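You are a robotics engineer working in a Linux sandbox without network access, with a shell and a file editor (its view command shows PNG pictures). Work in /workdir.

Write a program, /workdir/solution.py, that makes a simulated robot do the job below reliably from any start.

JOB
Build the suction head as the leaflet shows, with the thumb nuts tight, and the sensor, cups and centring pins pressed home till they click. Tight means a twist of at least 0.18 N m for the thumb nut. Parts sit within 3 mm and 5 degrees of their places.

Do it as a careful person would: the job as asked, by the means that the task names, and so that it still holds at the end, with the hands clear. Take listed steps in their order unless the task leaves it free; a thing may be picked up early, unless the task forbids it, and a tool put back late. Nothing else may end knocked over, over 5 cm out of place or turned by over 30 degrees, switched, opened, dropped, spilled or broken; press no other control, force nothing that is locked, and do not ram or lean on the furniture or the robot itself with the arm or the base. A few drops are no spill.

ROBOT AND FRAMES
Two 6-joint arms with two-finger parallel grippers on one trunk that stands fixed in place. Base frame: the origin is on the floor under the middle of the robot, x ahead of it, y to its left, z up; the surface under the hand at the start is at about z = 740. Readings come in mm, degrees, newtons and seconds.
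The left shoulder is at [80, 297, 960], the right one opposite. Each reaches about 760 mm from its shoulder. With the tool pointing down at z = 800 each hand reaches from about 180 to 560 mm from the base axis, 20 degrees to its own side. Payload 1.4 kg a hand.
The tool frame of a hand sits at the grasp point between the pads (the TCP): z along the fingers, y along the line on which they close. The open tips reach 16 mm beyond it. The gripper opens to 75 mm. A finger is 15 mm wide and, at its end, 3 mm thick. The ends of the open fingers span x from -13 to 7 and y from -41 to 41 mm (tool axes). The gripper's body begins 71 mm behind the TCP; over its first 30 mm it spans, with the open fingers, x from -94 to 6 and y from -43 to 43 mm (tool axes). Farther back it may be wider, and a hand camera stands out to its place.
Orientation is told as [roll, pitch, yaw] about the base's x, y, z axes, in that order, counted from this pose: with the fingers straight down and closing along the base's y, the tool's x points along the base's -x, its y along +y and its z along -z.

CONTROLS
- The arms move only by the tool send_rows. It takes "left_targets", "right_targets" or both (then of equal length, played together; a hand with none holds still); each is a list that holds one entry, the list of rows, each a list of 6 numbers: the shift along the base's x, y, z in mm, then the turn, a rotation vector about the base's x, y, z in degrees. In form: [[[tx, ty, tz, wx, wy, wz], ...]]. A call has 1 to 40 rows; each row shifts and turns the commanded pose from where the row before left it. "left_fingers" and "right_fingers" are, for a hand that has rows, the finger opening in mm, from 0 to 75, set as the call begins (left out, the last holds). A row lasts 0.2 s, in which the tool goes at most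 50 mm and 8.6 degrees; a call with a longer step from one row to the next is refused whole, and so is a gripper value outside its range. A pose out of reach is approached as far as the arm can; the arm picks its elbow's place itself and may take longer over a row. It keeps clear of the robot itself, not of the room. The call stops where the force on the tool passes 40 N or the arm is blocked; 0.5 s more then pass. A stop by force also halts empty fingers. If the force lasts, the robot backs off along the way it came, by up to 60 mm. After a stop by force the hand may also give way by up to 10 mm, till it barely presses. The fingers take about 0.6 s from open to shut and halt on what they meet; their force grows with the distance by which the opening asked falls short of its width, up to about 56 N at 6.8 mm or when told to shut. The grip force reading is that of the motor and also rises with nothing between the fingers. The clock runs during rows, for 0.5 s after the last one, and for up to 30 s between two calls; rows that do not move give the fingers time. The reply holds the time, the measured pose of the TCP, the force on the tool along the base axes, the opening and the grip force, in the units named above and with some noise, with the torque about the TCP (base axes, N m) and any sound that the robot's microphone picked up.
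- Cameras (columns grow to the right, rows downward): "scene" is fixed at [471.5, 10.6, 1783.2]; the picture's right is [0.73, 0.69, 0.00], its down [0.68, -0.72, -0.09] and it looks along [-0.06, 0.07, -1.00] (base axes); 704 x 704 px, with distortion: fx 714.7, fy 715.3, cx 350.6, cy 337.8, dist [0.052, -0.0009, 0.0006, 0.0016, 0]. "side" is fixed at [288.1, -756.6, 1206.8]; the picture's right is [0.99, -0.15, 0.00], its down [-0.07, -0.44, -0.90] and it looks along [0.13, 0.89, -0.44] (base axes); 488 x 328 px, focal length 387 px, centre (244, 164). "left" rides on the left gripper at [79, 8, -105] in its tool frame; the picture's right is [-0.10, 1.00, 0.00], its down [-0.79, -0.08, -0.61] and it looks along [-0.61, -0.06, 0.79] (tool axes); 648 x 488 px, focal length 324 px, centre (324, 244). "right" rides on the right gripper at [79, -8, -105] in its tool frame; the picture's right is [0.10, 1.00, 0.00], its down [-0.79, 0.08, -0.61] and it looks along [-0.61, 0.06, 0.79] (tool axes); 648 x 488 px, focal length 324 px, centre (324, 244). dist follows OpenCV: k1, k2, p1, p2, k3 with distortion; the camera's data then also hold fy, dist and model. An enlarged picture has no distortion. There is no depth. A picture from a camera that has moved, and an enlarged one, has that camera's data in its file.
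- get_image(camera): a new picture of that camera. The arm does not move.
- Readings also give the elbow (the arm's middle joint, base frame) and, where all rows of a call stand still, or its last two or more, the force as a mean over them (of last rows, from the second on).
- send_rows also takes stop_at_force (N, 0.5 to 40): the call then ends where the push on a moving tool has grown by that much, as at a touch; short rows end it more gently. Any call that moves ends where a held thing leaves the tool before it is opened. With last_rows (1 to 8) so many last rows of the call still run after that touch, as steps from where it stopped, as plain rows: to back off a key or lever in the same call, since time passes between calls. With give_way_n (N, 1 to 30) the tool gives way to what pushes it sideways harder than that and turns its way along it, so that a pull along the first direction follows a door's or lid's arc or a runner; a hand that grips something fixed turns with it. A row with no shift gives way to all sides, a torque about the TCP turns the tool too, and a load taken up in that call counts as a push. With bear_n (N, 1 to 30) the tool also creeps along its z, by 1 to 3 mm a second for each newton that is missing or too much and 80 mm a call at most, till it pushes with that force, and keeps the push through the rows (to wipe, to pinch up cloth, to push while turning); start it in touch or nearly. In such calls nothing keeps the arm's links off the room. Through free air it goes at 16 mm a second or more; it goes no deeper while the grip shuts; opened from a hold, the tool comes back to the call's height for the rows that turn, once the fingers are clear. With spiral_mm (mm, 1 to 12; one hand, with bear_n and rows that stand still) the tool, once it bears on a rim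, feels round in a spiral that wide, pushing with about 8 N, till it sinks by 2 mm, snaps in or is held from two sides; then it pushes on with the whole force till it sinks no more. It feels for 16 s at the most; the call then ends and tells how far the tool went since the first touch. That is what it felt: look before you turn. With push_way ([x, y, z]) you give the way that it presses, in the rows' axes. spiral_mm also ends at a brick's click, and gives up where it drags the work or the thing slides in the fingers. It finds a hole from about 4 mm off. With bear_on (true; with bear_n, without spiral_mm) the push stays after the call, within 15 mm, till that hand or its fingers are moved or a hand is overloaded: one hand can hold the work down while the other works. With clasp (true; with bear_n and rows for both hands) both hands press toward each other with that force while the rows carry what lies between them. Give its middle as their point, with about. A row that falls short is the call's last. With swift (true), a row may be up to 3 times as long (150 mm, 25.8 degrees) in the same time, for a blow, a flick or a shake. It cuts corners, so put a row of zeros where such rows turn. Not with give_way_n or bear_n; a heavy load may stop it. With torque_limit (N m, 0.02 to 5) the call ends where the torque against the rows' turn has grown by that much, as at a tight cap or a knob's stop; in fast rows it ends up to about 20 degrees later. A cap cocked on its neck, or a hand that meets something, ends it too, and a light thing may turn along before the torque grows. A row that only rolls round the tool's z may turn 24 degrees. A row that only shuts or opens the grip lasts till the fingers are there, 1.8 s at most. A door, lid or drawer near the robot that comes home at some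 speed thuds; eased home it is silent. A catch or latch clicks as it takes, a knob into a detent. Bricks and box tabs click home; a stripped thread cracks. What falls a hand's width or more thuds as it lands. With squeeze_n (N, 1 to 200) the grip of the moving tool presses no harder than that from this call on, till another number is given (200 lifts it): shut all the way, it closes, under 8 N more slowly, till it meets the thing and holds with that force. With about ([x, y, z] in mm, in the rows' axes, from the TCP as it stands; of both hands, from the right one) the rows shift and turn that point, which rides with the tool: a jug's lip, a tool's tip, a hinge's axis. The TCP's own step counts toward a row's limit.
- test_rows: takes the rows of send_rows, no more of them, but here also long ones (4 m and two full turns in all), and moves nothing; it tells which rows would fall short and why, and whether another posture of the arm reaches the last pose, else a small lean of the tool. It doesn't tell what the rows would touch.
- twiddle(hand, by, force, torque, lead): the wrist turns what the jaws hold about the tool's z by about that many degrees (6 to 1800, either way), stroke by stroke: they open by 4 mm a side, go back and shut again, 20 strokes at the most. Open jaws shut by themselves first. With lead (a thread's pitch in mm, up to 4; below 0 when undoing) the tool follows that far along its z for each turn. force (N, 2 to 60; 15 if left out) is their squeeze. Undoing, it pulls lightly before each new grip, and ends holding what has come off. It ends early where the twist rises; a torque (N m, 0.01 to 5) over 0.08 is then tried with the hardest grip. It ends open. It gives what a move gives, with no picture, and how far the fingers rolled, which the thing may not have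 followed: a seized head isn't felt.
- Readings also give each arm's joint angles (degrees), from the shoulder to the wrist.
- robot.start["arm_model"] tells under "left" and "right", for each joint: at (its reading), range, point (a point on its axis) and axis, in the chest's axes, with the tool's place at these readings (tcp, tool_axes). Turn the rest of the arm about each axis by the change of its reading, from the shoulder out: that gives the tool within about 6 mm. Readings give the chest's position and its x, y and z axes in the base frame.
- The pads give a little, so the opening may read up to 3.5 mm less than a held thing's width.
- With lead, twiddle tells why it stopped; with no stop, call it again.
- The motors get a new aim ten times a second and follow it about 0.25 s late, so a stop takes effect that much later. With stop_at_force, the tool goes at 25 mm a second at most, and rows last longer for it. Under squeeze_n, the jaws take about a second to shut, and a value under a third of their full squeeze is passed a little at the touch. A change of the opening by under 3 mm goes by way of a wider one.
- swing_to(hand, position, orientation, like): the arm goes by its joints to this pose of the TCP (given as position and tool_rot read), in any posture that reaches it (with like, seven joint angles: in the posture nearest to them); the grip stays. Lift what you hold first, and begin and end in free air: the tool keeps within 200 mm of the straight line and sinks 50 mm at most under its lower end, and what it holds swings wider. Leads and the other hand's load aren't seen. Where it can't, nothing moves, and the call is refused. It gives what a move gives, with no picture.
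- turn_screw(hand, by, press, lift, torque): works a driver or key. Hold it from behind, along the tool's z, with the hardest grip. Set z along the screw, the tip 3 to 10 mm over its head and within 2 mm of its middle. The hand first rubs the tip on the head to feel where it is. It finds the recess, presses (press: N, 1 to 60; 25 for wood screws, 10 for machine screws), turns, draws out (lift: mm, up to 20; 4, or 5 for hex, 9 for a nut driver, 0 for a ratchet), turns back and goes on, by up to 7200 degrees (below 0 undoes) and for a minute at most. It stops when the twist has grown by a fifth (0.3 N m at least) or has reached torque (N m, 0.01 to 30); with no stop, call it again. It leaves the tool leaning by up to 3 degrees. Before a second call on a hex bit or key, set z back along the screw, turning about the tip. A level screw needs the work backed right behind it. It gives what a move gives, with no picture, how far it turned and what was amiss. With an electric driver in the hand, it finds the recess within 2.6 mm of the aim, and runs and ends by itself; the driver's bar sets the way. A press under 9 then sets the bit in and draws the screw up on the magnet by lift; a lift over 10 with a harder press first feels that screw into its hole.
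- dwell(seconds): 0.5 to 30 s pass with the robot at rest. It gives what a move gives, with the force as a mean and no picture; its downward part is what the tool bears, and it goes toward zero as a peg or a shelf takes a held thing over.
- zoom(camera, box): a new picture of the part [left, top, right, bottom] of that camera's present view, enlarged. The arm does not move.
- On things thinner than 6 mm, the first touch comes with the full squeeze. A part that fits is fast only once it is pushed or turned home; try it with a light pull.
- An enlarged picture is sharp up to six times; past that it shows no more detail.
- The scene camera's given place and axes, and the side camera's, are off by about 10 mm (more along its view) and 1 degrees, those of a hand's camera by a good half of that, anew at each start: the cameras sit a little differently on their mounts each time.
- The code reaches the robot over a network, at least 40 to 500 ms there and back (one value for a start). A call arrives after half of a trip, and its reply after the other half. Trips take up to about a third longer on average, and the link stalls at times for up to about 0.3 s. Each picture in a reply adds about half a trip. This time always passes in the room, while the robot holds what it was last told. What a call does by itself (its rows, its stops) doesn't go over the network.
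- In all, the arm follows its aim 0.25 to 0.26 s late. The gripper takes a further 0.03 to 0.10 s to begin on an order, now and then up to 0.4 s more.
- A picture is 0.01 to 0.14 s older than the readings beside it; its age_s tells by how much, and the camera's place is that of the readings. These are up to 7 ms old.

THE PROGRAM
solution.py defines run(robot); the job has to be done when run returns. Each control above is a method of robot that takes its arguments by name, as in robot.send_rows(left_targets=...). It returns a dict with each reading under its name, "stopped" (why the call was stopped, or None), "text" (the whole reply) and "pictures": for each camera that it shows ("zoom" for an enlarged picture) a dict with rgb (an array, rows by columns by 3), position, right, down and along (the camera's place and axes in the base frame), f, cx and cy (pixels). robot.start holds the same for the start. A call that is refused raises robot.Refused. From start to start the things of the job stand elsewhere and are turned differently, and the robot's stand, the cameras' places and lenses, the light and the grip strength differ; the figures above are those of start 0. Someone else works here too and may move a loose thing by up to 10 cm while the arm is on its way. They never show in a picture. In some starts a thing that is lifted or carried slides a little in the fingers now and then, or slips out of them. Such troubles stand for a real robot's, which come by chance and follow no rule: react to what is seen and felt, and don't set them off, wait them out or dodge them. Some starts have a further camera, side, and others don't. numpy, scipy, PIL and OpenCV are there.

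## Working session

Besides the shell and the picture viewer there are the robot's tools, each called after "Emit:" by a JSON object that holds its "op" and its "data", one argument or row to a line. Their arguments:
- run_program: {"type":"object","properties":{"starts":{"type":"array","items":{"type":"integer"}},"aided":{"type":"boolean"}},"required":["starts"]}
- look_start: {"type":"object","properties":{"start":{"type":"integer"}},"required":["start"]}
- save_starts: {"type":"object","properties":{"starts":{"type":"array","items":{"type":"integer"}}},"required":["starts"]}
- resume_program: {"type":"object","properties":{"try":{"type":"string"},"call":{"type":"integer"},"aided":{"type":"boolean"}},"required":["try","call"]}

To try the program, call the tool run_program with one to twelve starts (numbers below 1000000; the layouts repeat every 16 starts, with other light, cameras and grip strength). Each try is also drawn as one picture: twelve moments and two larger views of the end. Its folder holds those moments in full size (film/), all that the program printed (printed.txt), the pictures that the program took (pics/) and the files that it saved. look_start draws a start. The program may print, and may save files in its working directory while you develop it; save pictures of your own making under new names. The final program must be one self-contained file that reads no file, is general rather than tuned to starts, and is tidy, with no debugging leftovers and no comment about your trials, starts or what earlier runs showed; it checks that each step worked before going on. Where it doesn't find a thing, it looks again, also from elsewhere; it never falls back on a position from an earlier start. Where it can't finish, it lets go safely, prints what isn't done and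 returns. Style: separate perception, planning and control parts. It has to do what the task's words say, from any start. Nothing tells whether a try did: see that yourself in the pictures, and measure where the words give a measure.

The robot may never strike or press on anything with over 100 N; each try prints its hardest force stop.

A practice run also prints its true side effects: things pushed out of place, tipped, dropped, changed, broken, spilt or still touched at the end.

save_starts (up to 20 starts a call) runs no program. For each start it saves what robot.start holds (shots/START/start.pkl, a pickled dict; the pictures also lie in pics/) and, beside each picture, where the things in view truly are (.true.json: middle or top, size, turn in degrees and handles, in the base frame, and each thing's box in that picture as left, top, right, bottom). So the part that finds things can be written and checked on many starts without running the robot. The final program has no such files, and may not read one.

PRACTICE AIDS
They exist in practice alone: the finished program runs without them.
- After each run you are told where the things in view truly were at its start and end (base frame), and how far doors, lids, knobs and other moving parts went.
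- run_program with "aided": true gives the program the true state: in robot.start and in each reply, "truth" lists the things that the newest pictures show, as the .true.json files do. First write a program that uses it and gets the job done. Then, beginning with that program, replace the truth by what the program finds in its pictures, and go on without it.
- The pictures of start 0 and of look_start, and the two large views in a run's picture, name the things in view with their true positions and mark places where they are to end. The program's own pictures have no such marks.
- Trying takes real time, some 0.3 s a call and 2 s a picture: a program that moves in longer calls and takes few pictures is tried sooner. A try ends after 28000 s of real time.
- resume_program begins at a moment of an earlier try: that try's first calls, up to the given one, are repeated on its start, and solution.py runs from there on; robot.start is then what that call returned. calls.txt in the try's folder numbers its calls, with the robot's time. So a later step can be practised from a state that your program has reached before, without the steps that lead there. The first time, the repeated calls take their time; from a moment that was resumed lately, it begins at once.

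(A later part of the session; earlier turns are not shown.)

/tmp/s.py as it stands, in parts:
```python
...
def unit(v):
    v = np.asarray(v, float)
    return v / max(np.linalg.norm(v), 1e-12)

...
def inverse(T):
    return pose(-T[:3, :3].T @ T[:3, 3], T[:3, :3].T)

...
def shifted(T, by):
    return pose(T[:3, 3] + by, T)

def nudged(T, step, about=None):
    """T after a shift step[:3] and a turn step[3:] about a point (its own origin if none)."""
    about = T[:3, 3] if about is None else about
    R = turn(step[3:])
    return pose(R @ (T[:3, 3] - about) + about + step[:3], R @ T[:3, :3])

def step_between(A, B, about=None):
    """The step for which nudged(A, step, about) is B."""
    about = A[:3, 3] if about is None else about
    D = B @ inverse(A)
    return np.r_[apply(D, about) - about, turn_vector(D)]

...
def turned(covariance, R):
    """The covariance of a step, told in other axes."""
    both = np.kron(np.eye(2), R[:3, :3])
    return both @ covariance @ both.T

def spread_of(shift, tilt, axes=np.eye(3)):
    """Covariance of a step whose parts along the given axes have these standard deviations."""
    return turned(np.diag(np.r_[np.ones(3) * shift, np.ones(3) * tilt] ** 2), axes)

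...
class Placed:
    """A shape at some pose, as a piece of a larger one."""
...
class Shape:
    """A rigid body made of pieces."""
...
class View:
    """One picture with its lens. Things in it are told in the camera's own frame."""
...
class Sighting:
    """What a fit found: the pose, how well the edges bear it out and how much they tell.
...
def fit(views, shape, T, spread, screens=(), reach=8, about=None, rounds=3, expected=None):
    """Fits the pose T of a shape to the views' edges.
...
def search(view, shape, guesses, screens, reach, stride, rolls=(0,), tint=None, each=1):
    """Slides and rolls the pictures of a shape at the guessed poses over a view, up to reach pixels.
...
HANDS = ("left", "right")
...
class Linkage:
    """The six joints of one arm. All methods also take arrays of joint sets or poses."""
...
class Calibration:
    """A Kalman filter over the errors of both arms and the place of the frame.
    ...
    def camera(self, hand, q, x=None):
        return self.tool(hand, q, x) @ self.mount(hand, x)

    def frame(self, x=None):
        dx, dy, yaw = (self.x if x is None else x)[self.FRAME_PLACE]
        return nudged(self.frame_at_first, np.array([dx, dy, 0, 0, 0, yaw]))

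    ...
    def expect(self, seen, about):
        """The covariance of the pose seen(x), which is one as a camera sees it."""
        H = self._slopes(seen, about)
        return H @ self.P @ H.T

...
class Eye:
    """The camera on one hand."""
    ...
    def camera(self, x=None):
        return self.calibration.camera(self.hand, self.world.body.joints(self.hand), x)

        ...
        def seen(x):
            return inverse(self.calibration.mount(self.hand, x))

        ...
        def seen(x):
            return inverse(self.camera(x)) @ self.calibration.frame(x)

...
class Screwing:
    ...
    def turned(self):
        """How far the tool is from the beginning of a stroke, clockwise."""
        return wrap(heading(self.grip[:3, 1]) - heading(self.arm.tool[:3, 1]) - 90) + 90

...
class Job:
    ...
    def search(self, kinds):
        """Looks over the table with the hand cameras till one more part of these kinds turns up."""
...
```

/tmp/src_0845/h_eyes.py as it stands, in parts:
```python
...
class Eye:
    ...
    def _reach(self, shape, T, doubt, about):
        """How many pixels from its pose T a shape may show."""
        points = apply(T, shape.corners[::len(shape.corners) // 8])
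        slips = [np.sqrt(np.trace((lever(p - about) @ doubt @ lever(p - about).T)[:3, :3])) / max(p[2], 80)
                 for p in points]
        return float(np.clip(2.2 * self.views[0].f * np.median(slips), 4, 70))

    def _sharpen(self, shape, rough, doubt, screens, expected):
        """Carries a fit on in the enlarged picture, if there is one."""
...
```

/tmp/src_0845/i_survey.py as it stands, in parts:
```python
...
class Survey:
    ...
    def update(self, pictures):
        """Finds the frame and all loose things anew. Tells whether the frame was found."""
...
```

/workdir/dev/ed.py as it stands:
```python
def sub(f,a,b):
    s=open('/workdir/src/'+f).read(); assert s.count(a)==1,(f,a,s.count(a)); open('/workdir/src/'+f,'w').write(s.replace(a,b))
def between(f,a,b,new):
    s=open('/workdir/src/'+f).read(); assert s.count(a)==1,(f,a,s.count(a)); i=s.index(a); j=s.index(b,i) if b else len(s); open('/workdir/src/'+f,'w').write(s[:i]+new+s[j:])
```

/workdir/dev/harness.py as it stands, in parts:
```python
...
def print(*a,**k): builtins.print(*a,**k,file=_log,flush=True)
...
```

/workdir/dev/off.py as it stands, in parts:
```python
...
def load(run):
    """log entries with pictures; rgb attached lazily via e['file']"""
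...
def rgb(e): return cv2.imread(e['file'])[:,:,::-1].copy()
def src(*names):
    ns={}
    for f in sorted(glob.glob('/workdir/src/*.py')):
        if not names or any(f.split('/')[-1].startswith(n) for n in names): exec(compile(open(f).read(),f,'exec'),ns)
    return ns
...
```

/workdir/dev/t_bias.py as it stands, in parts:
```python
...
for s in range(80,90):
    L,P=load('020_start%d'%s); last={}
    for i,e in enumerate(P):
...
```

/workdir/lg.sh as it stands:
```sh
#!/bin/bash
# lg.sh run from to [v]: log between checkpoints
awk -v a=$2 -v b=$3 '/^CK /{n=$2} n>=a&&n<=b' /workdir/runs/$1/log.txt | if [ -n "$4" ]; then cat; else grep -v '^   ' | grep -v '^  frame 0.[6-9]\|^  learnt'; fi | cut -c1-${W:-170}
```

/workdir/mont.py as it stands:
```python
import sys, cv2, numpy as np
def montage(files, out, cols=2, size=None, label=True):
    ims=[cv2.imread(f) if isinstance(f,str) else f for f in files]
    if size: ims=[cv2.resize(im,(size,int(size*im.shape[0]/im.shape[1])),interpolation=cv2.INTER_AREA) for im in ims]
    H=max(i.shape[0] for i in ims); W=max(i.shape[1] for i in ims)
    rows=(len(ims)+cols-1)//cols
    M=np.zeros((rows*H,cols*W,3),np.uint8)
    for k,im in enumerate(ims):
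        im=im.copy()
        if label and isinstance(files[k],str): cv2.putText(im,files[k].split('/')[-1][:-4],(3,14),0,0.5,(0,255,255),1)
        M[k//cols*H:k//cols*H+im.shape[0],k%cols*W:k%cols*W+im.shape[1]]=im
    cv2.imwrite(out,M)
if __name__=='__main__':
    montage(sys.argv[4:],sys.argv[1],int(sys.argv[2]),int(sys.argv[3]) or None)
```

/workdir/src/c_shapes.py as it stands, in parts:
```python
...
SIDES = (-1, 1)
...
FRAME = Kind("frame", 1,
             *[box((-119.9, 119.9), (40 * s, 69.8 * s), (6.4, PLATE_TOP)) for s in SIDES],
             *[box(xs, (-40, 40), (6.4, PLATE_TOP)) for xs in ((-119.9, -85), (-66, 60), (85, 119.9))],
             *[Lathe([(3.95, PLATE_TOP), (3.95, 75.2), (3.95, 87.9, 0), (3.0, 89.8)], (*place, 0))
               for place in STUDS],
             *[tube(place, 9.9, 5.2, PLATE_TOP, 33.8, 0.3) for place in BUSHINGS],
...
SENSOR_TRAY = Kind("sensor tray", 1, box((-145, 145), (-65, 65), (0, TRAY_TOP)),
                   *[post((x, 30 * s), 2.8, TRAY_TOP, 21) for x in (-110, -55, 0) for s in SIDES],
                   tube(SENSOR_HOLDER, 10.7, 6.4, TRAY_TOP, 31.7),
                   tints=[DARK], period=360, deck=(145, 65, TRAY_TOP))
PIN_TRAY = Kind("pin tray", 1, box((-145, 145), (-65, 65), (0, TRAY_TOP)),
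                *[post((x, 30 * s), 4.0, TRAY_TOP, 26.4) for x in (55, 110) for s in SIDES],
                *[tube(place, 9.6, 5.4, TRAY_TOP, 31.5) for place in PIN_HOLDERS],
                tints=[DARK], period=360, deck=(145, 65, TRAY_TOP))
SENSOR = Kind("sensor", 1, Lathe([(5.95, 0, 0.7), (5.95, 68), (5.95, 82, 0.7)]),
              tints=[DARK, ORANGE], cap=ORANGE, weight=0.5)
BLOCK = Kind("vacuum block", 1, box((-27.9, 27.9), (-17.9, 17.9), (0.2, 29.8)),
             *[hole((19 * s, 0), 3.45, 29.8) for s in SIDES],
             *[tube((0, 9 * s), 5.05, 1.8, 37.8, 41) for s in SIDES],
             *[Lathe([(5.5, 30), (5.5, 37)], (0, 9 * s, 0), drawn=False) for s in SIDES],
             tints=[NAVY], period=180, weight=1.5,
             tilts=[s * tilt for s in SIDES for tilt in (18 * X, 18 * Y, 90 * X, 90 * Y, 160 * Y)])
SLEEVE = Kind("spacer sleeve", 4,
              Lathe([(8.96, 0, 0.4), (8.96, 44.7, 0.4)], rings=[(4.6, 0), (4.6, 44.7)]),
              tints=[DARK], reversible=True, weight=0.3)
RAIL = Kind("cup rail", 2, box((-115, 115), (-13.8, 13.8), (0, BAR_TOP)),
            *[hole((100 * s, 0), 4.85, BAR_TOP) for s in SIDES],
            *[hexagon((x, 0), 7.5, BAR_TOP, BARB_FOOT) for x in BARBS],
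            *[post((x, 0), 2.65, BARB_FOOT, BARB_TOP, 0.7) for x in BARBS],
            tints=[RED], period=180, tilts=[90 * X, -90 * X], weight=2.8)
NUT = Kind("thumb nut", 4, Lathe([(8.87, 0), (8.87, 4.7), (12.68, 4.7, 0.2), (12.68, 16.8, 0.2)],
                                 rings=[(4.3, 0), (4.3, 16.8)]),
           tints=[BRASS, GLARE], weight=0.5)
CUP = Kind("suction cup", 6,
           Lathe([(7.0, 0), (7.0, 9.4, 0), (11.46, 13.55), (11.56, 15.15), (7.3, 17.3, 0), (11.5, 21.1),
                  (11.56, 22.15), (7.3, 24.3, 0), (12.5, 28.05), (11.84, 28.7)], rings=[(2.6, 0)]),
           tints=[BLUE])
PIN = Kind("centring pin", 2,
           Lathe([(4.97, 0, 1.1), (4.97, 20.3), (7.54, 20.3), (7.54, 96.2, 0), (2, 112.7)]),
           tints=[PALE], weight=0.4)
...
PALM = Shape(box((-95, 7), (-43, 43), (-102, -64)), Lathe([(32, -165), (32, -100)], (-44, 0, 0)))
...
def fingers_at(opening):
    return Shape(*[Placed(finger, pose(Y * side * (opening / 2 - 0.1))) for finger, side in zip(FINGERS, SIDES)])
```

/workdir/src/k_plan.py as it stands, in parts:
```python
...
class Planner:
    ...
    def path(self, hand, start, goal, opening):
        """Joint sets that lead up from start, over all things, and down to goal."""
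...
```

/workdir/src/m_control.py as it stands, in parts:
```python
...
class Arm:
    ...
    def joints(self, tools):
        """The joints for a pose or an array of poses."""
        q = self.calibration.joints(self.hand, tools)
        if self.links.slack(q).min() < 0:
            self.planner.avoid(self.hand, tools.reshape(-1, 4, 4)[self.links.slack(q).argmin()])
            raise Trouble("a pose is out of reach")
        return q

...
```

View /tmp/m.png

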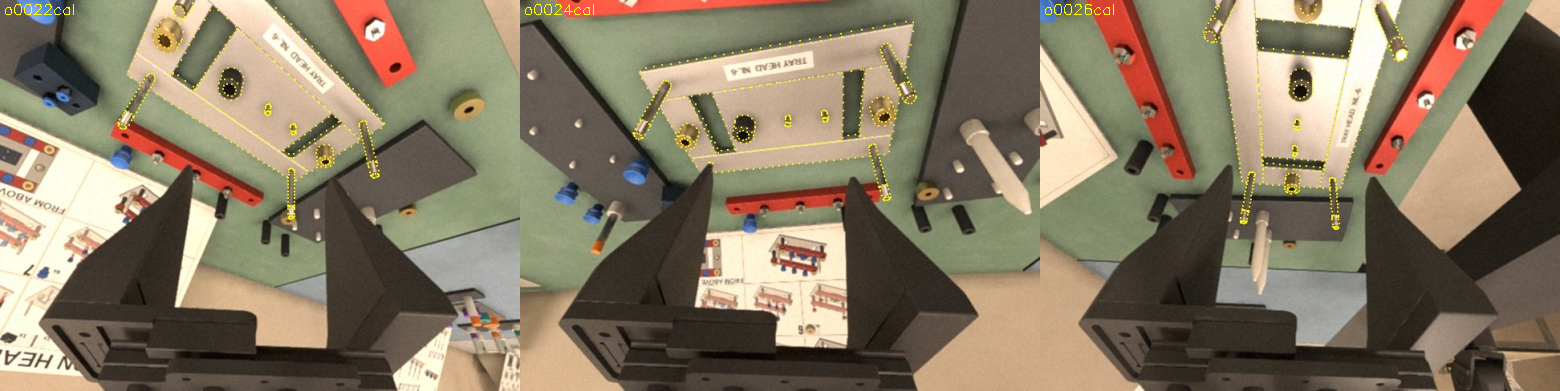

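```bash
cd /workdir/dev && cat > t_fr.py <<'E'
from off import *
import time,builtins
np.set_printoptions(suppress=True,linewidth=200,precision=2)
G=src(); G['print']=lambda *a,**k:None; globals().update({k:v for k,v in G.items() if k[0]!='_' and k not in('load','print')})
KINDS={k.name:k for k in (FRAME,SENSOR_TRAY,PIN_TRAY,SENSOR,BLOCK,SLEEVE,RAIL,NUT,CUP,PIN)}
import os
if not os.path.exists('/tmp/fr_cases.pkl'):
    C=[]
    for s in (80,81,82,84,85,86,88,89):
        L,P=load('020_start%d'%s); N=[(i,e) for i,e in enumerate(P) if e.get('note')]
        C+=[(s,e) for i,e in N if e['note']['tag']=='cal'][:4:3]
        S=[(s,dict(P[i-1],note=e['note']) if e['name']=='zoom' else e) for i,e in N if e['note']['tag']=='seat' and e['n']<1000]
        C+=S[1::max(len(S)//4,1)][:4]
    pickle.dump(C,open('/tmp/fr_cases.pkl','wb'))
C=pickle.load(open('/tmp/fr_cases.pkl','rb'))
class W:  # a stand-in for the world
    calibration=None
rng=np.random.default_rng(int(sys.argv[2]) if len(sys.argv)>2 else 0); res={}
for s,e in C:
    n=e['note']; B=inverse(n['camera']); F=n['things'][0][1]; T0=B@F
    eye=Eye(W,n['hand']); eye.views=[View(dict(e['pic'],rgb=rgb(e)))]
    on=[(k,T) for k,T,c in n['things'] if c=='frame']
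    shape=Shape(*[Placed(KINDS[k].shape,inverse(F)@T) for k,T in on])
    screens=[Placed(KINDS[k].shape,B@T) for k,T,c in n['things'] if c!='frame']+[Placed(sh,B@T) for T,o in n['hands'] for sh in (fingers_at(o),PALM)]
    true=fit(eye.views,shape,T0,spread_of(1,.3),screens,4)
    if n['tag']=='cal':
        cal=Calibration(); cal.frame_at_first=F; cal.P[cal.own[n['hand']][cal.MOUNT],cal.own[n['hand']][cal.MOUNT]]=[.3]*3+[.1]*3
        q=Linkage(n['hand']).joints(n['hands'][HANDS.index(n['hand'])][0]); seen=lambda x:inverse(cal.camera(n['hand'],q,x))@cal.frame(x)
        doubt=cal.expect(seen,seen(cal.x)[:3,3]); k=0.8
    else: doubt=turned(spread_of([9,9,0],[0,0,4]),T0)+spread_of(1,.25); k=0.8
    for rep in range(2 if n['tag']=='cal' else 1):
        T=nudged(T0,k*rng.multivariate_normal(np.zeros(6),doubt)); t=time.process_time()
        f=getattr(eye,sys.argv[1])(shape,T,doubt,screens,T[:3,3]); d=step_between(true.T,f.T)
        ok=np.linalg.norm(d[:3])<3 and np.linalg.norm(d[3:])<1
        res.setdefault(n['tag'],[]).append((ok,time.process_time()-t))
        if not ok: print(s,e['n'],n['tag'],round(true.support,2),round(f.support,2),'start',step_between(true.T,T),'end',d[:3])
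print({k:(len(v),np.mean(v,0)) for k,v in res.items()})
E
python3 t_fr.py _best_fit | cut -c1-150
```

```text
80 22 cal 0.81 0.42 start [ 13.52 -75.45  -8.42   7.39   3.11  -1.1 ] end [-2.93 -7.14 -0.04]
81 15 cal 0.71 0.47 start [ 23.72 -57.65 -24.21   4.61  -0.33   2.38] end [ 2.24 -0.89 -2.02]
81 22 cal 0.74 0.39 start [ 32.9   -4.51 -29.52  -0.09   2.25  -1.78] end [ -0.97   0.79 -12.7 ]
81 37 seat 0.71 0.55 start [-7.24 -0.93 -4.24  0.48 -5.46  1.92] end [ 0.44 -0.97 -2.95]
81 255 seat 0.69 0.44 start [ 0.3   4.98 13.39  0.15 -0.63 -0.  ] end [ 2.08 -2.39  3.8 ]
81 858 seat 0.65 0.45 start [ 2.06  2.64 10.94  0.02 -1.47  0.25] end [ 2.01 -0.8   4.34]
84 14 cal 0.78 0.54 start [ -8.02 -18.79  21.5    1.61   0.7    1.31] end [-0.95 -1.59  6.08]
84 21 cal 0.67 0.44 start [ 1.96  2.56 21.44  0.41 -4.38  4.28] end [1.76 0.94 2.18]
84 21 cal 0.67 0.4 start [  9.32  -4.7  -33.31   2.35   0.65   0.06] end [-1.21  1.24 -9.69]
86 15 cal 0.76 0.46 start [-13.4  -35.06 -25.24   2.87  -4.02  -0.55] end [ 1.92  0.21 -7.1 ]
86 62 seat 0.82 0.5 start [-7.62  7.91 18.48 -0.34  2.34 -0.92] end [ 1.45 -0.62  3.82]
86 100 seat 0.79 0.44 start [-3.89  0.2  -1.91  0.44  9.37 -1.44] end [-3.83  0.31 -4.11]
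88 21 cal 0.76 0.41 start [-20.02  38.27   3.34  -4.01   3.59  -8.89] end [-2.64  1.19 -0.89]
88 36 seat 0.82 0.64 start [ 8.02  3.5   8.13 -0.09  3.03 -1.4 ] end [-0.42  1.55  4.02]
89 22 cal 0.75 0.33 start [-29.88  42.8   42.33  -3.44   1.54  -3.92] end [ 0.46 -2.26 23.98]
{'cal': (32, array([0.72, 0.55])), 'seat': (32, array([0.81, 0.76]))}
```

```bash
cd /workdir/dev && python3 - <<'E'
from ed import *
between('h_eyes.py','    def learn_mount(','        """Finds the camera','''    def _thorough_fit(self, shape, T, doubt, screens, about):
        """Fits a large shape that may be far from T, starting anew round the best pose till none is better."""
        wide, best = self.views[0], Sighting(T, about, None)
        for reach in (self._reach(shape, T, doubt, about), 14, 14, 14):
            ways = [*best.T[:3, :2].T, 1.3 * unit(best.about)]
            guesses = [best.T] + [shifted(best.T, 12 * side * way) for way in ways for side in SIDES]
            rolls = (-8, -4, 0, 4, 8) if reach > 30 else (-2, 0, 2)
            starts = [best.T, *itertools.islice(search(wide, shape, guesses, screens, reach, 4, rolls), 3)]
            found = max((fit([wide], shape, start, doubt, screens, 16, about, 4, T) for start in starts),
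                        key=lambda sighting: sighting.support)
            if found.support < best.support + 0.01:
                break
            best = found
        return self._sharpen(shape, best, doubt, screens, T) if best.count else best

    def learn_mount(self):
''')
E
python3 t_fr.py _thorough_fit | cut -c1-150;  python3 t_fr.py _thorough_fit 1 | cut -c1-150
```

```text
{'cal': (32, array([1.  , 1.26])), 'seat': (32, array([1.  , 1.86]))}
{'cal': (32, array([1.  , 1.44])), 'seat': (32, array([1.  , 2.06]))}
```

```bash
cd /workdir; ./lg.sh 020_start88 1129 1129 | grep -v 'pic \|sight cup rail' | tail -22 | cut -c1-150; echo; ./lg.sh 020_start87 1300 1375 | grep -v 'pic ' | grep -n 'dipped\|pushed\|wiggled\|misses\|heard' | head -24 | cut -c1-150; echo; ./lg.sh 020_start85 100 131 | grep -v 'pic ' | cut -c1-170 | tail -28
```

```text
  pushed [[2.03, -3.85, 0.21]]
  wiggled [[2.47, -6.17, -0.85]]
  sight suction cup 0.63 202 [-0.8  0.   1.7  0.6 -0.  -0.7] along 3.1 sd [0.4 0.1 0.6 1.5 0.4 3.1]
  misses [[2.36, -5.71, 6.99]] tilt 1.0
  sight suction cup 0.6 206 [-0.  -0.   0.  -0.8  0.   1.9] along 0.1 sd [0.2 0.1 0.3 0.9 0.3 1.8]
  misses [[-1.01, -4.52, 13.61]] tilt 0.3
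  #1219 send_rows t=2522.3 right hand out of reach, approached as far as the arm can: row 4 (row 4: joint 6 at its end (1 is at the shoulder); short b
  dipped 5.41 [[-1.42, -13.79, -3.71]]
  pushed [[-0.41, -11.54, -9.78]]
  pressed 6 [[-0.1, -13.8, -3.5]] [-3.1, -1.9, 8.5] 
  pressed 11 [[0.1, -14.9, -4.5]] [-2.8, -1.8, 14.0] 
  pressed 17 [[-0.3, -15.4, -5.8]] [-0.4, -3.4, 18.4] 
  pressed 24 [[-1.8, -17.2, -9.2]] [-1.6, -2.6, 24.7] 
  pulled 7.96  [-4.0, -4.4, 1.8]
  resync [-108.   31.  -12.   65.   -9. -268.]
  sight suction cup 0.25 131 [ 0.  0. -0.  0.  0.  0.] along 2.7 sd [0.5 0.5 1.5 1.5 1.5 0.5]
  inspect False [[0.0, 0.0, 0.0]] tilt 0.0
  sight suction cup 0.19 298 [ 0.  0. -0.  0.  0.  0.] along 1.4 sd [0.5 0.5 1.5 1.5 1.5 0.5]
  inspect False [[0.0, 0.0, 0.0]] tilt 0.0
  sight suction cup 0.44 287 [ 0.  0. -0.  0.  0.  0.] along 0.2 sd [0.5 0.5 1.5 1.5 1.5 0.5]
  inspect False [[0.0, 0.0, 0.0]] tilt 0.0
TROUBLE 1241 Astray('the suction cup is not on its seat')


CK 131
 LEG None inf 256.7
  #132 send_rows t=262.5 stops so far: 1, the hardest at 42 N
  #133 send_rows t=264.5 stops so far: 1, the hardest at 42 N
  #134 send_rows t=265.7 stops so far: 1, the hardest at 42 N
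  #135 send_rows t=266.6 stops so far: 1, the hardest at 42 N
  #136 send_rows t=268.4 stops so far: 1, the hardest at 42 N
```

```bash
cd /workdir/runs; ls 020_start88/o12[2-9]* | xargs -n1 basename | tr '\n' ' '; ls 020_start87/o13[0-7]*| xargs -n1 basename | tr '\n' ' '; ls 020_start85/o01[0-3]*| xargs -n1 basename | tr '\n' ' '; grep -B1 -A7 'find spacer sleeve 0.5[15]' 020_start8[14]/log.txt | grep -v '   go' | cut -c1-220
```

```text
o1235done.jpg o1238done.jpg o1241done.jpg o1250survey.jpg o1253find.jpg o1259seat.jpg o1262seat.jpg o1267seat.jpg o1272seat.jpg o1279seat.jpg o1286done.jpg o1295survey.jpg o1302seat.jpg o1305seat.jpg o1311seat.jpg o1316seat.jpg o1324seat.jpg o1329seat.jpg o1337seat.jpg o1342seat.jpg o1349seat.jpg o1354seat.jpg o1362seat.jpg o1367seat.jpg o1374seat.jpg o1379seat.jpg o0102seat.jpg o0105seat.jpg o0111seat.jpg o0115seat.jpg o0129seat.jpg 020_start81/log.txt:  find spacer sleeve 0.51 295 [(0.31, 1), (0.42, 2), (0.25, 19), (0.18, 126), (0.32, 141), (0.36, 1), (0.26, 35)] was 1 off [-17.1   9.6  10. ]
020_start81/log.txt-  learnt [ 0.5  0.3  1.9 -0.  -0.2 -0. ] rest 773.9 774.2
020_start81/log.txt-  pic 159 find
020_start81/log.txt-  take left 0.4 [-15.6   9.3  12.    0.7   2.8   4.5] slant 0 open 32.0
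020_start81/log.txt-  grip 0.0 [-0.9  1.4 -0.7 -0.1  0.2  0.1] [-0.2 -0.4  0.   0.1 -0.  -0. ]
020_start81/log.txt-TROUBLE 163 Astray('the fingers did not get the spacer sleeve')
--
020_start84/log.txt:  find spacer sleeve 0.55 323 [(0.25, 87), (0.39, 86), (0.17, 88), (0.17, 93), (0.13, 55), (0.15, 92), (0.25, 86)] was 91 off [  1.9 -17.4  10.5]
020_start84/log.txt-  learnt [-0.1  0.2  0.2  0.  -0.   0. ] rest 759.6 760.6
020_start84/log.txt-  pic 86 find
020_start84/log.txt-  take left 1.2 [  1.6 -18.5  10.7   9.2   0.   -0.4] slant 0 open 32.0
020_start84/log.txt-  grip 0.0 [ 1.4 -1.1  1.  -0.2 -0.2 -0.1] [-0.3 -0.2 -0.8  0.2  0.1 -0.1]
020_start84/log.txt-TROUBLE 90 Astray('the fingers did not get the spacer sleeve')
```

```bash
cd /workdir; awk '/^CK /{n=$2} n>=1280&&n<=1375' runs/020_start87/log.txt >/dev/null; grep -n '^CK' runs/020_start87/log.txt | tail -6 | tr '\n' ' '; sed -n '1700,1826p' runs/020_start87/log.txt | grep 'dipped\|pushed\|wiggled\|misses\|heard\|sight cen' | head -26 | cut -c1-130; echo; grep -n 'askew' runs/020_start85/log.txt | head -1;  awk '/^CK /{n=$2} n>=90&&n<131' runs/020_start85/log.txt | grep -v 'pic \|^   go\|  frame\|stops so' | tail -32 | cut -c1-200; cd runs; python3 ../mont.py /tmp/m.png 3 520 020_start81/o0159find.jpg 020_start84/o0086find.jpg 020_start85/o0129seat.jpg 020_start87/o1305seat.jpg 020_start87/o1311seat.jpg 020_start88/o1241done.jpg
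```

```text
1650:CK 1263 1699:CK 1294 1709:CK 1299 1828:CK 1376 1880:CK 1410 1891:CK 1417   sight centring pin 0.85 305 [-1.4  0.1  1.7  0.1  0.7 -0.1] along 2.5 sd [0.3 0.1 0.8 1.9 0.4 1.1]
  misses [[0.86, 1.57, 32.69]] tilt 0.7
  sight centring pin 0.82 303 [-0.1 -0.   0.1 -0.   0.   0. ] along 0.3 sd [0.2 0.1 0.6 2.  0.3 1.1]
  misses [[0.65, -0.34, 24.5]] tilt 0.3
  dipped 0.14 [[0.89, 0.39, 0.04]]
  pushed [[8.27, 0.92, -0.09]]
  wiggled [[8.29, 0.71, -0.2]]
  sight centring pin 0.81 304 [-0.1  0.   0.1 -0.   0.1  0. ] along 0.2 sd [0.3 0.1 0.6 2.1 0.4 1.2]
  misses [[8.35, 1.38, 21.18]] tilt 1.5
  sight centring pin 0.81 303 [-0.  -0.  -0.2  0.  -0.  -0. ] along -0.5 sd [0.2 0.1 0.5 2.2 0.3 1.2]
  misses [[-0.23, -1.36, 27.24]] tilt 0.2
  dipped 0.27 [[2.0, 0.43, -0.34]]
  pushed [[5.82, 2.28, -0.22]]
  wiggled [[5.83, 1.04, -0.51]]
  sight centring pin 0.83 305 [ 0.  -0.  -0.3 -0.   0.2  0. ] along -0.5 sd [0.3 0.1 0.6 2.3 0.4 1.3]
  misses [[5.55, 1.97, 21.11]] tilt 1.3
  sight centring pin 0.82 305 [ 0.  -0.  -0.3  0.  -0.  -0. ] along -0.7 sd [0.2 0.1 0.5 2.4 0.3 1.3]
  misses [[0.96, -0.5, 27.82]] tilt 0.3
  dipped 0.42 [[0.83, -0.01, 0.1]]
  pushed [[6.5, 2.67, -0.21]]
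  wiggled [[6.23, 2.72, -0.7]]
  sight centring pin 0.81 305 [ 0.1 -0.  -0.4  0.   0.2 -0. ] along -0.5 sd [0.3 0.1 0.6 2.5 0.4 1.4]
  misses [[6.12, 3.01, 21.08]] tilt 1.4
  sight centring pin 0.81 305 [ 0.  -0.  -0.3  0.  -0.1 -0. ] along -0.7 sd [0.2 0.1 0.5 2.5 0.3 1.4]
  misses [[0.87, -1.24, 28.13]] tilt 0.3
  dipped 0.56 [[1.75, -0.04, 0.1]]

186:  trouble at the seat Trouble('the spacer sleeve sits askew')
CK 99
 LEG seat 0.1 191.3
  sight spacer sleeve 0.83 189 [-1.  -0.1  0.1 -0.1  0.4  0.1] along 0.7 sd [0.4 0.1 0.7 1.2 0.4 1.9]
  misses [[1.32, 2.27, 92.84]] tilt 0.4
  sight spacer sleeve 0.79 190 [-0.  0.  0. -0.  0.  0.] along 0.0 sd [0.3 0.1 0.5 1.2 0.3 1.9]
  misses [[-1.33, -0.16, 81.75]] tilt 0.1
   trim [ 0.6 -2.7] [  0.   0.   0. -59.   0. -45.] [  3.  -5.  -1. -67.   3. -57.]
  dipped 0.38 [[0.49, 1.01, 0.27]]
  pushed [[1.39, 0.43, 0.17]]
  wiggled [[0.27, 0.86, -0.36]]
  sight spacer sleeve 0.8 188 [ 0.   0.  -0.  -0.   0.1  0. ] along -0.0 sd [0.4 0.1 0.6 1.3 0.4 2.1]
  misses [[1.27, 0.17, 76.56]] tilt 0.4
  sight spacer sleeve 0.15 141 [ 0. -0.  0.  0.  0.  0.] along -0.6 sd [0.3 0.1 0.4 1.3 0.4 2.1]
  sight spacer sleeve 0.53 88 [-36.3   1.6  -7.8   6.6  45.2  11.3] along 11.8 sd [1.3 0.2 1.6 3.8 2.  1.4]
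  misses [[4.76, 11.9, 113.07]] tilt 44.6
   trim [-7.4 -1.6] [-114.    0.    0.    0.    0.  288.] [-104.    8.    9.  -23.    2.  288.]
   trim [-1.3  0.4] [  0.   0.   0.   0. 106. 171.] [  6. -13.   6.  -5. 114. 155.]
  dipped 0.45 [[0.11, 1.1, 0.57]]
  pushed [[-1.04, -0.06, -8.58]]
  slid [[-2.1, -1.5, 57.0]] 
  slid [[-0.5, -0.6, 48.4]] 
  slid [[5.1, -2.8, 47.8]] 
  wiggled [[5.2, -3.0, 46.8]]
  slid [[4.7, -1.8, 47.6]] 
  wiggled [[5.4, -3.4, 47.4]]
  sight spacer sleeve 0.71 55 [-1.3  0.3  1.4 -2.6 -0.1 -1.2] along 2.6 sd [1.  0.1 1.1 3.1 2.  1.3]
  misses [[6.05, -0.92, 47.76]] tilt 1.1
  trouble at the seat Trouble('the spacer sleeve sits askew')
TROUBLE 131 Trouble('the spacer sleeve sits askew')
```

View /tmp/m.png

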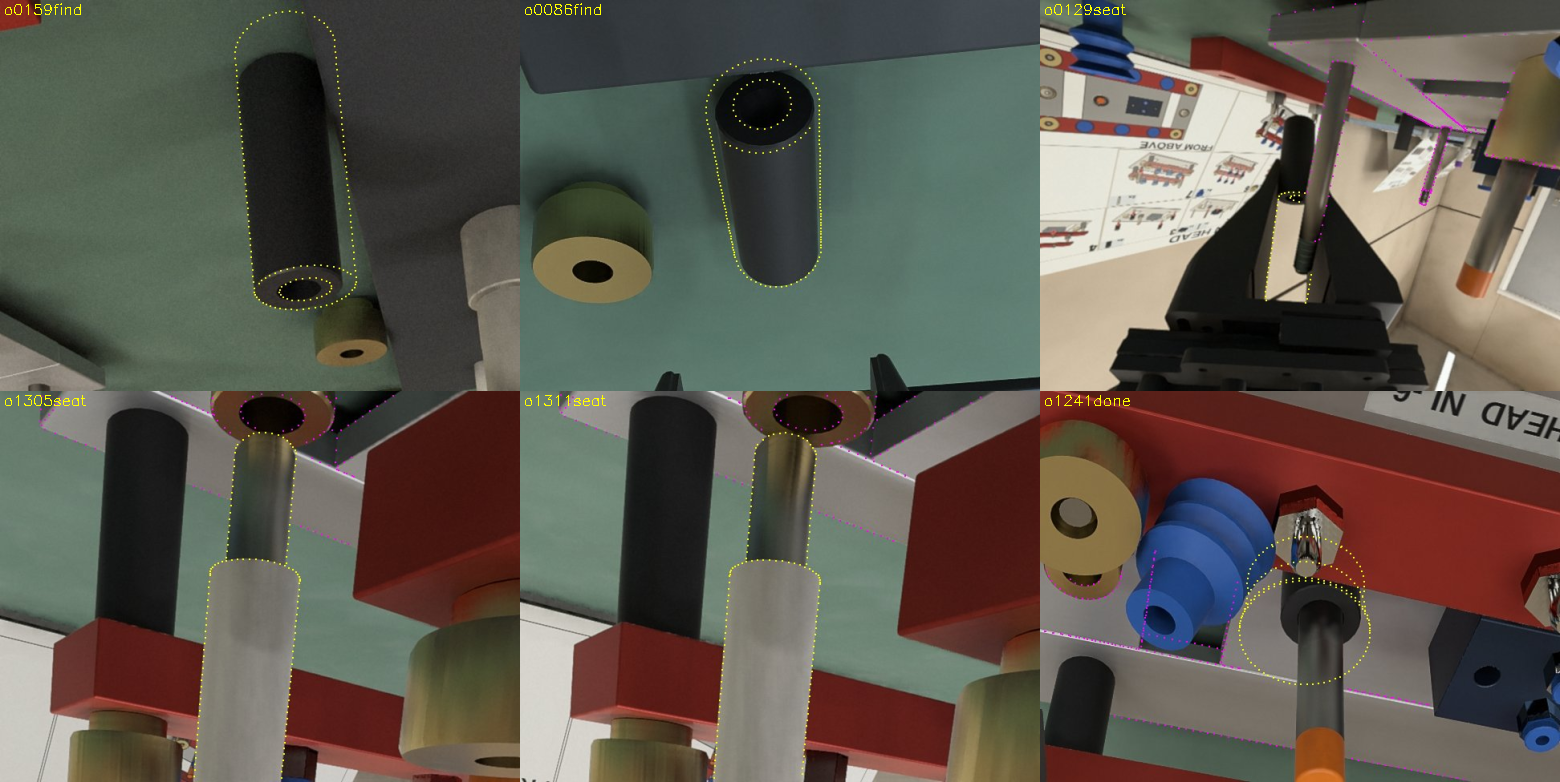

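```bash
cd /workdir; python3 - <<'E'
import re,glob,collections,numpy as np
D=collections.defaultdict(list); S=collections.defaultdict(list)
for f in sorted(glob.glob('runs/020_*/log.txt')):
    kind=None;n=0
    L=open(f).read().split('\n')
    for i,l in enumerate(L):
        if l.startswith('ROUTE'): kind=re.match(r'ROUTE ([a-z ]+) \[',l)[1]; n=0
        if l.startswith('  dipped'):
            n+=1; m=eval(l.split(' ',4)[4]); nx=[x for x in L[i+1:i+4] if x.startswith('  pushed')]
            if nx and n==1: p=eval(nx[0].split(' ',3)[3].split(']]')[0]+']]'); S[kind].append((m[0][2],p[0][2],np.hypot(*m[0][:2]),np.hypot(p[0][0]-m[0][0],p[0][1]-m[0][1])))
        if l.startswith('SEAT') and n: D[kind].append(n); n=0
for k,v in D.items(): print(k,v); a=np.array(S[k]); print('    first: straight in',(a[:,1]<-4).mean().round(2),' slide if not',a[a[:,1]>=-4,3].round(1))
E
cd runs; python3 ../mont.py /tmp/m.png 3 520 020_start85/o0105seat.jpg 020_start85/o0111seat.jpg 020_start85/o0115seat.jpg; awk '/^CK /{n=$2} n>=99&&n<131' 020_start85/log.txt | sed -n '18,30p' | cut -c1-200; sed -n '111,116p' 020_start85/calls.txt | cut -c1-200
```

```text
vacuum block [2, 1, 1, 1, 1, 1, 1, 1, 1, 1]
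    first: straight in 0.64  slide if not [3.6 2.  1.3 1. ]
sensor [1, 1, 2, 1, 1, 1, 1, 1, 1, 2]
    first: straight in 0.8  slide if not [1.7 3.4]
spacer sleeve [1, 1, 1, 1, 1, 1, 1, 1, 1, 1, 2, 1, 2, 1, 1, 1, 1, 1, 1, 1, 2, 3, 2, 1, 2, 1, 1, 1, 1, 1, 1, 2, 1, 1, 2, 1, 1]
    first: straight in 0.61  slide if not [1.5 1.9 3.4 1.7 1.1 3.7 1.6 1.2 4.9 1.5 2.1 1.5 3.  0.5 1.2]
cup rail [2, 1, 1, 1, 1, 1, 1, 1, 2, 1, 2, 1, 1, 1, 1, 1, 1]
    first: straight in 0.71  slide if not [2.4 1.  1.7 1.3 2.3]
thumb nut [1, 2, 1, 2, 1, 1, 2, 1, 2, 1, 1, 4, 1, 1, 1, 5, 1, 1, 1, 2, 1, 1, 1, 1, 1, 1, 1, 1, 2]
    first: straight in 0.69  slide if not [1.1 2.1 1.8 1.4 1.1 1.6 0.9 1.6 0.7]
suction cup [3, 3, 2, 1, 1, 2, 2, 2, 3, 2, 2, 2, 26, 1, 2, 1, 2, 2, 4, 7, 2, 2, 13, 3, 2, 2, 9, 2, 1, 2, 2, 3, 2, 3, 2, 2]
    first: straight in 0.11  slide if not [2.5 2.1 2.6 1.5 0.3 1.4 1.7 0.8 0.4 0.4 0.7 1.9 1.2 2.3 2.  2.1 2.  1.9
 2.  1.  1.4 0.2 1.2 1.9 2.3 1.1 0.8 0.7 1.6 3.  1.9 0.9 1.2]
centring pin [1, 1, 1, 2, 1, 1, 8, 2, 1, 1]
    first: straight in 0.6  slide if not [0.8 0.3 7.4 1.7]
  frame 0.73 1453 tool [ 0.7 -0.4  0.9  0.1 -0.  -0.1] place [ 0.8 -1.3 -0.1]
  sight spacer sleeve 0.8 188 [ 0.   0.  -0.  -0.   0.1  0. ] along -0.0 sd [0.4 0.1 0.6 1.3 0.4 2.1]
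  pic 111 seat
  misses [[1.27, 0.17, 76.56]] tilt 0.4
   go [ 5. -1. 14.  9.  3. -3.] [ -1. -80. -74.  53.   4.  -4.] [-1.1 -0.2 -0.9]
   go [ -8. -53.  49. -39. -21. -22.] [ 20.  75. -76.  51.  27.  39.] [ 0.5 -0.   2.7]
  frame 0.75 735 tool [-0.3 -1.6  0.  -0.  -0.1 -0. ] place [ 0.9 -0.9 -0. ]
  sight spacer sleeve 0.15 141 [ 0. -0.  0.  0.  0.  0.] along -0.6 sd [0.3 0.1 0.4 1.3 0.4 2.1]
  sight spacer sleeve 0.53 88 [-36.3   1.6  -7.8   6.6  45.2  11.3] along 11.8 sd [1.3 0.2 1.6 3.8 2.  1.4]
  pic 115 seat
  misses [[4.76, 11.9, 113.07]] tilt 44.6
   trim [-7.4 -1.6] [-114.    0.    0.    0.    0.  288.] [-104.    8.    9.  -23.    2.  288.]
   trim [-1.3  0.4] [  0.   0.   0.   0. 106. 171.] [  6. -13.   6.  -5. 114. 155.]
111 209.5 s zoom
112 211.9 s send_rows
113 213.5 s send_rows
114 216.2 s send_rows
115 216.3 s get_image
116 218.9 s send_rows
```

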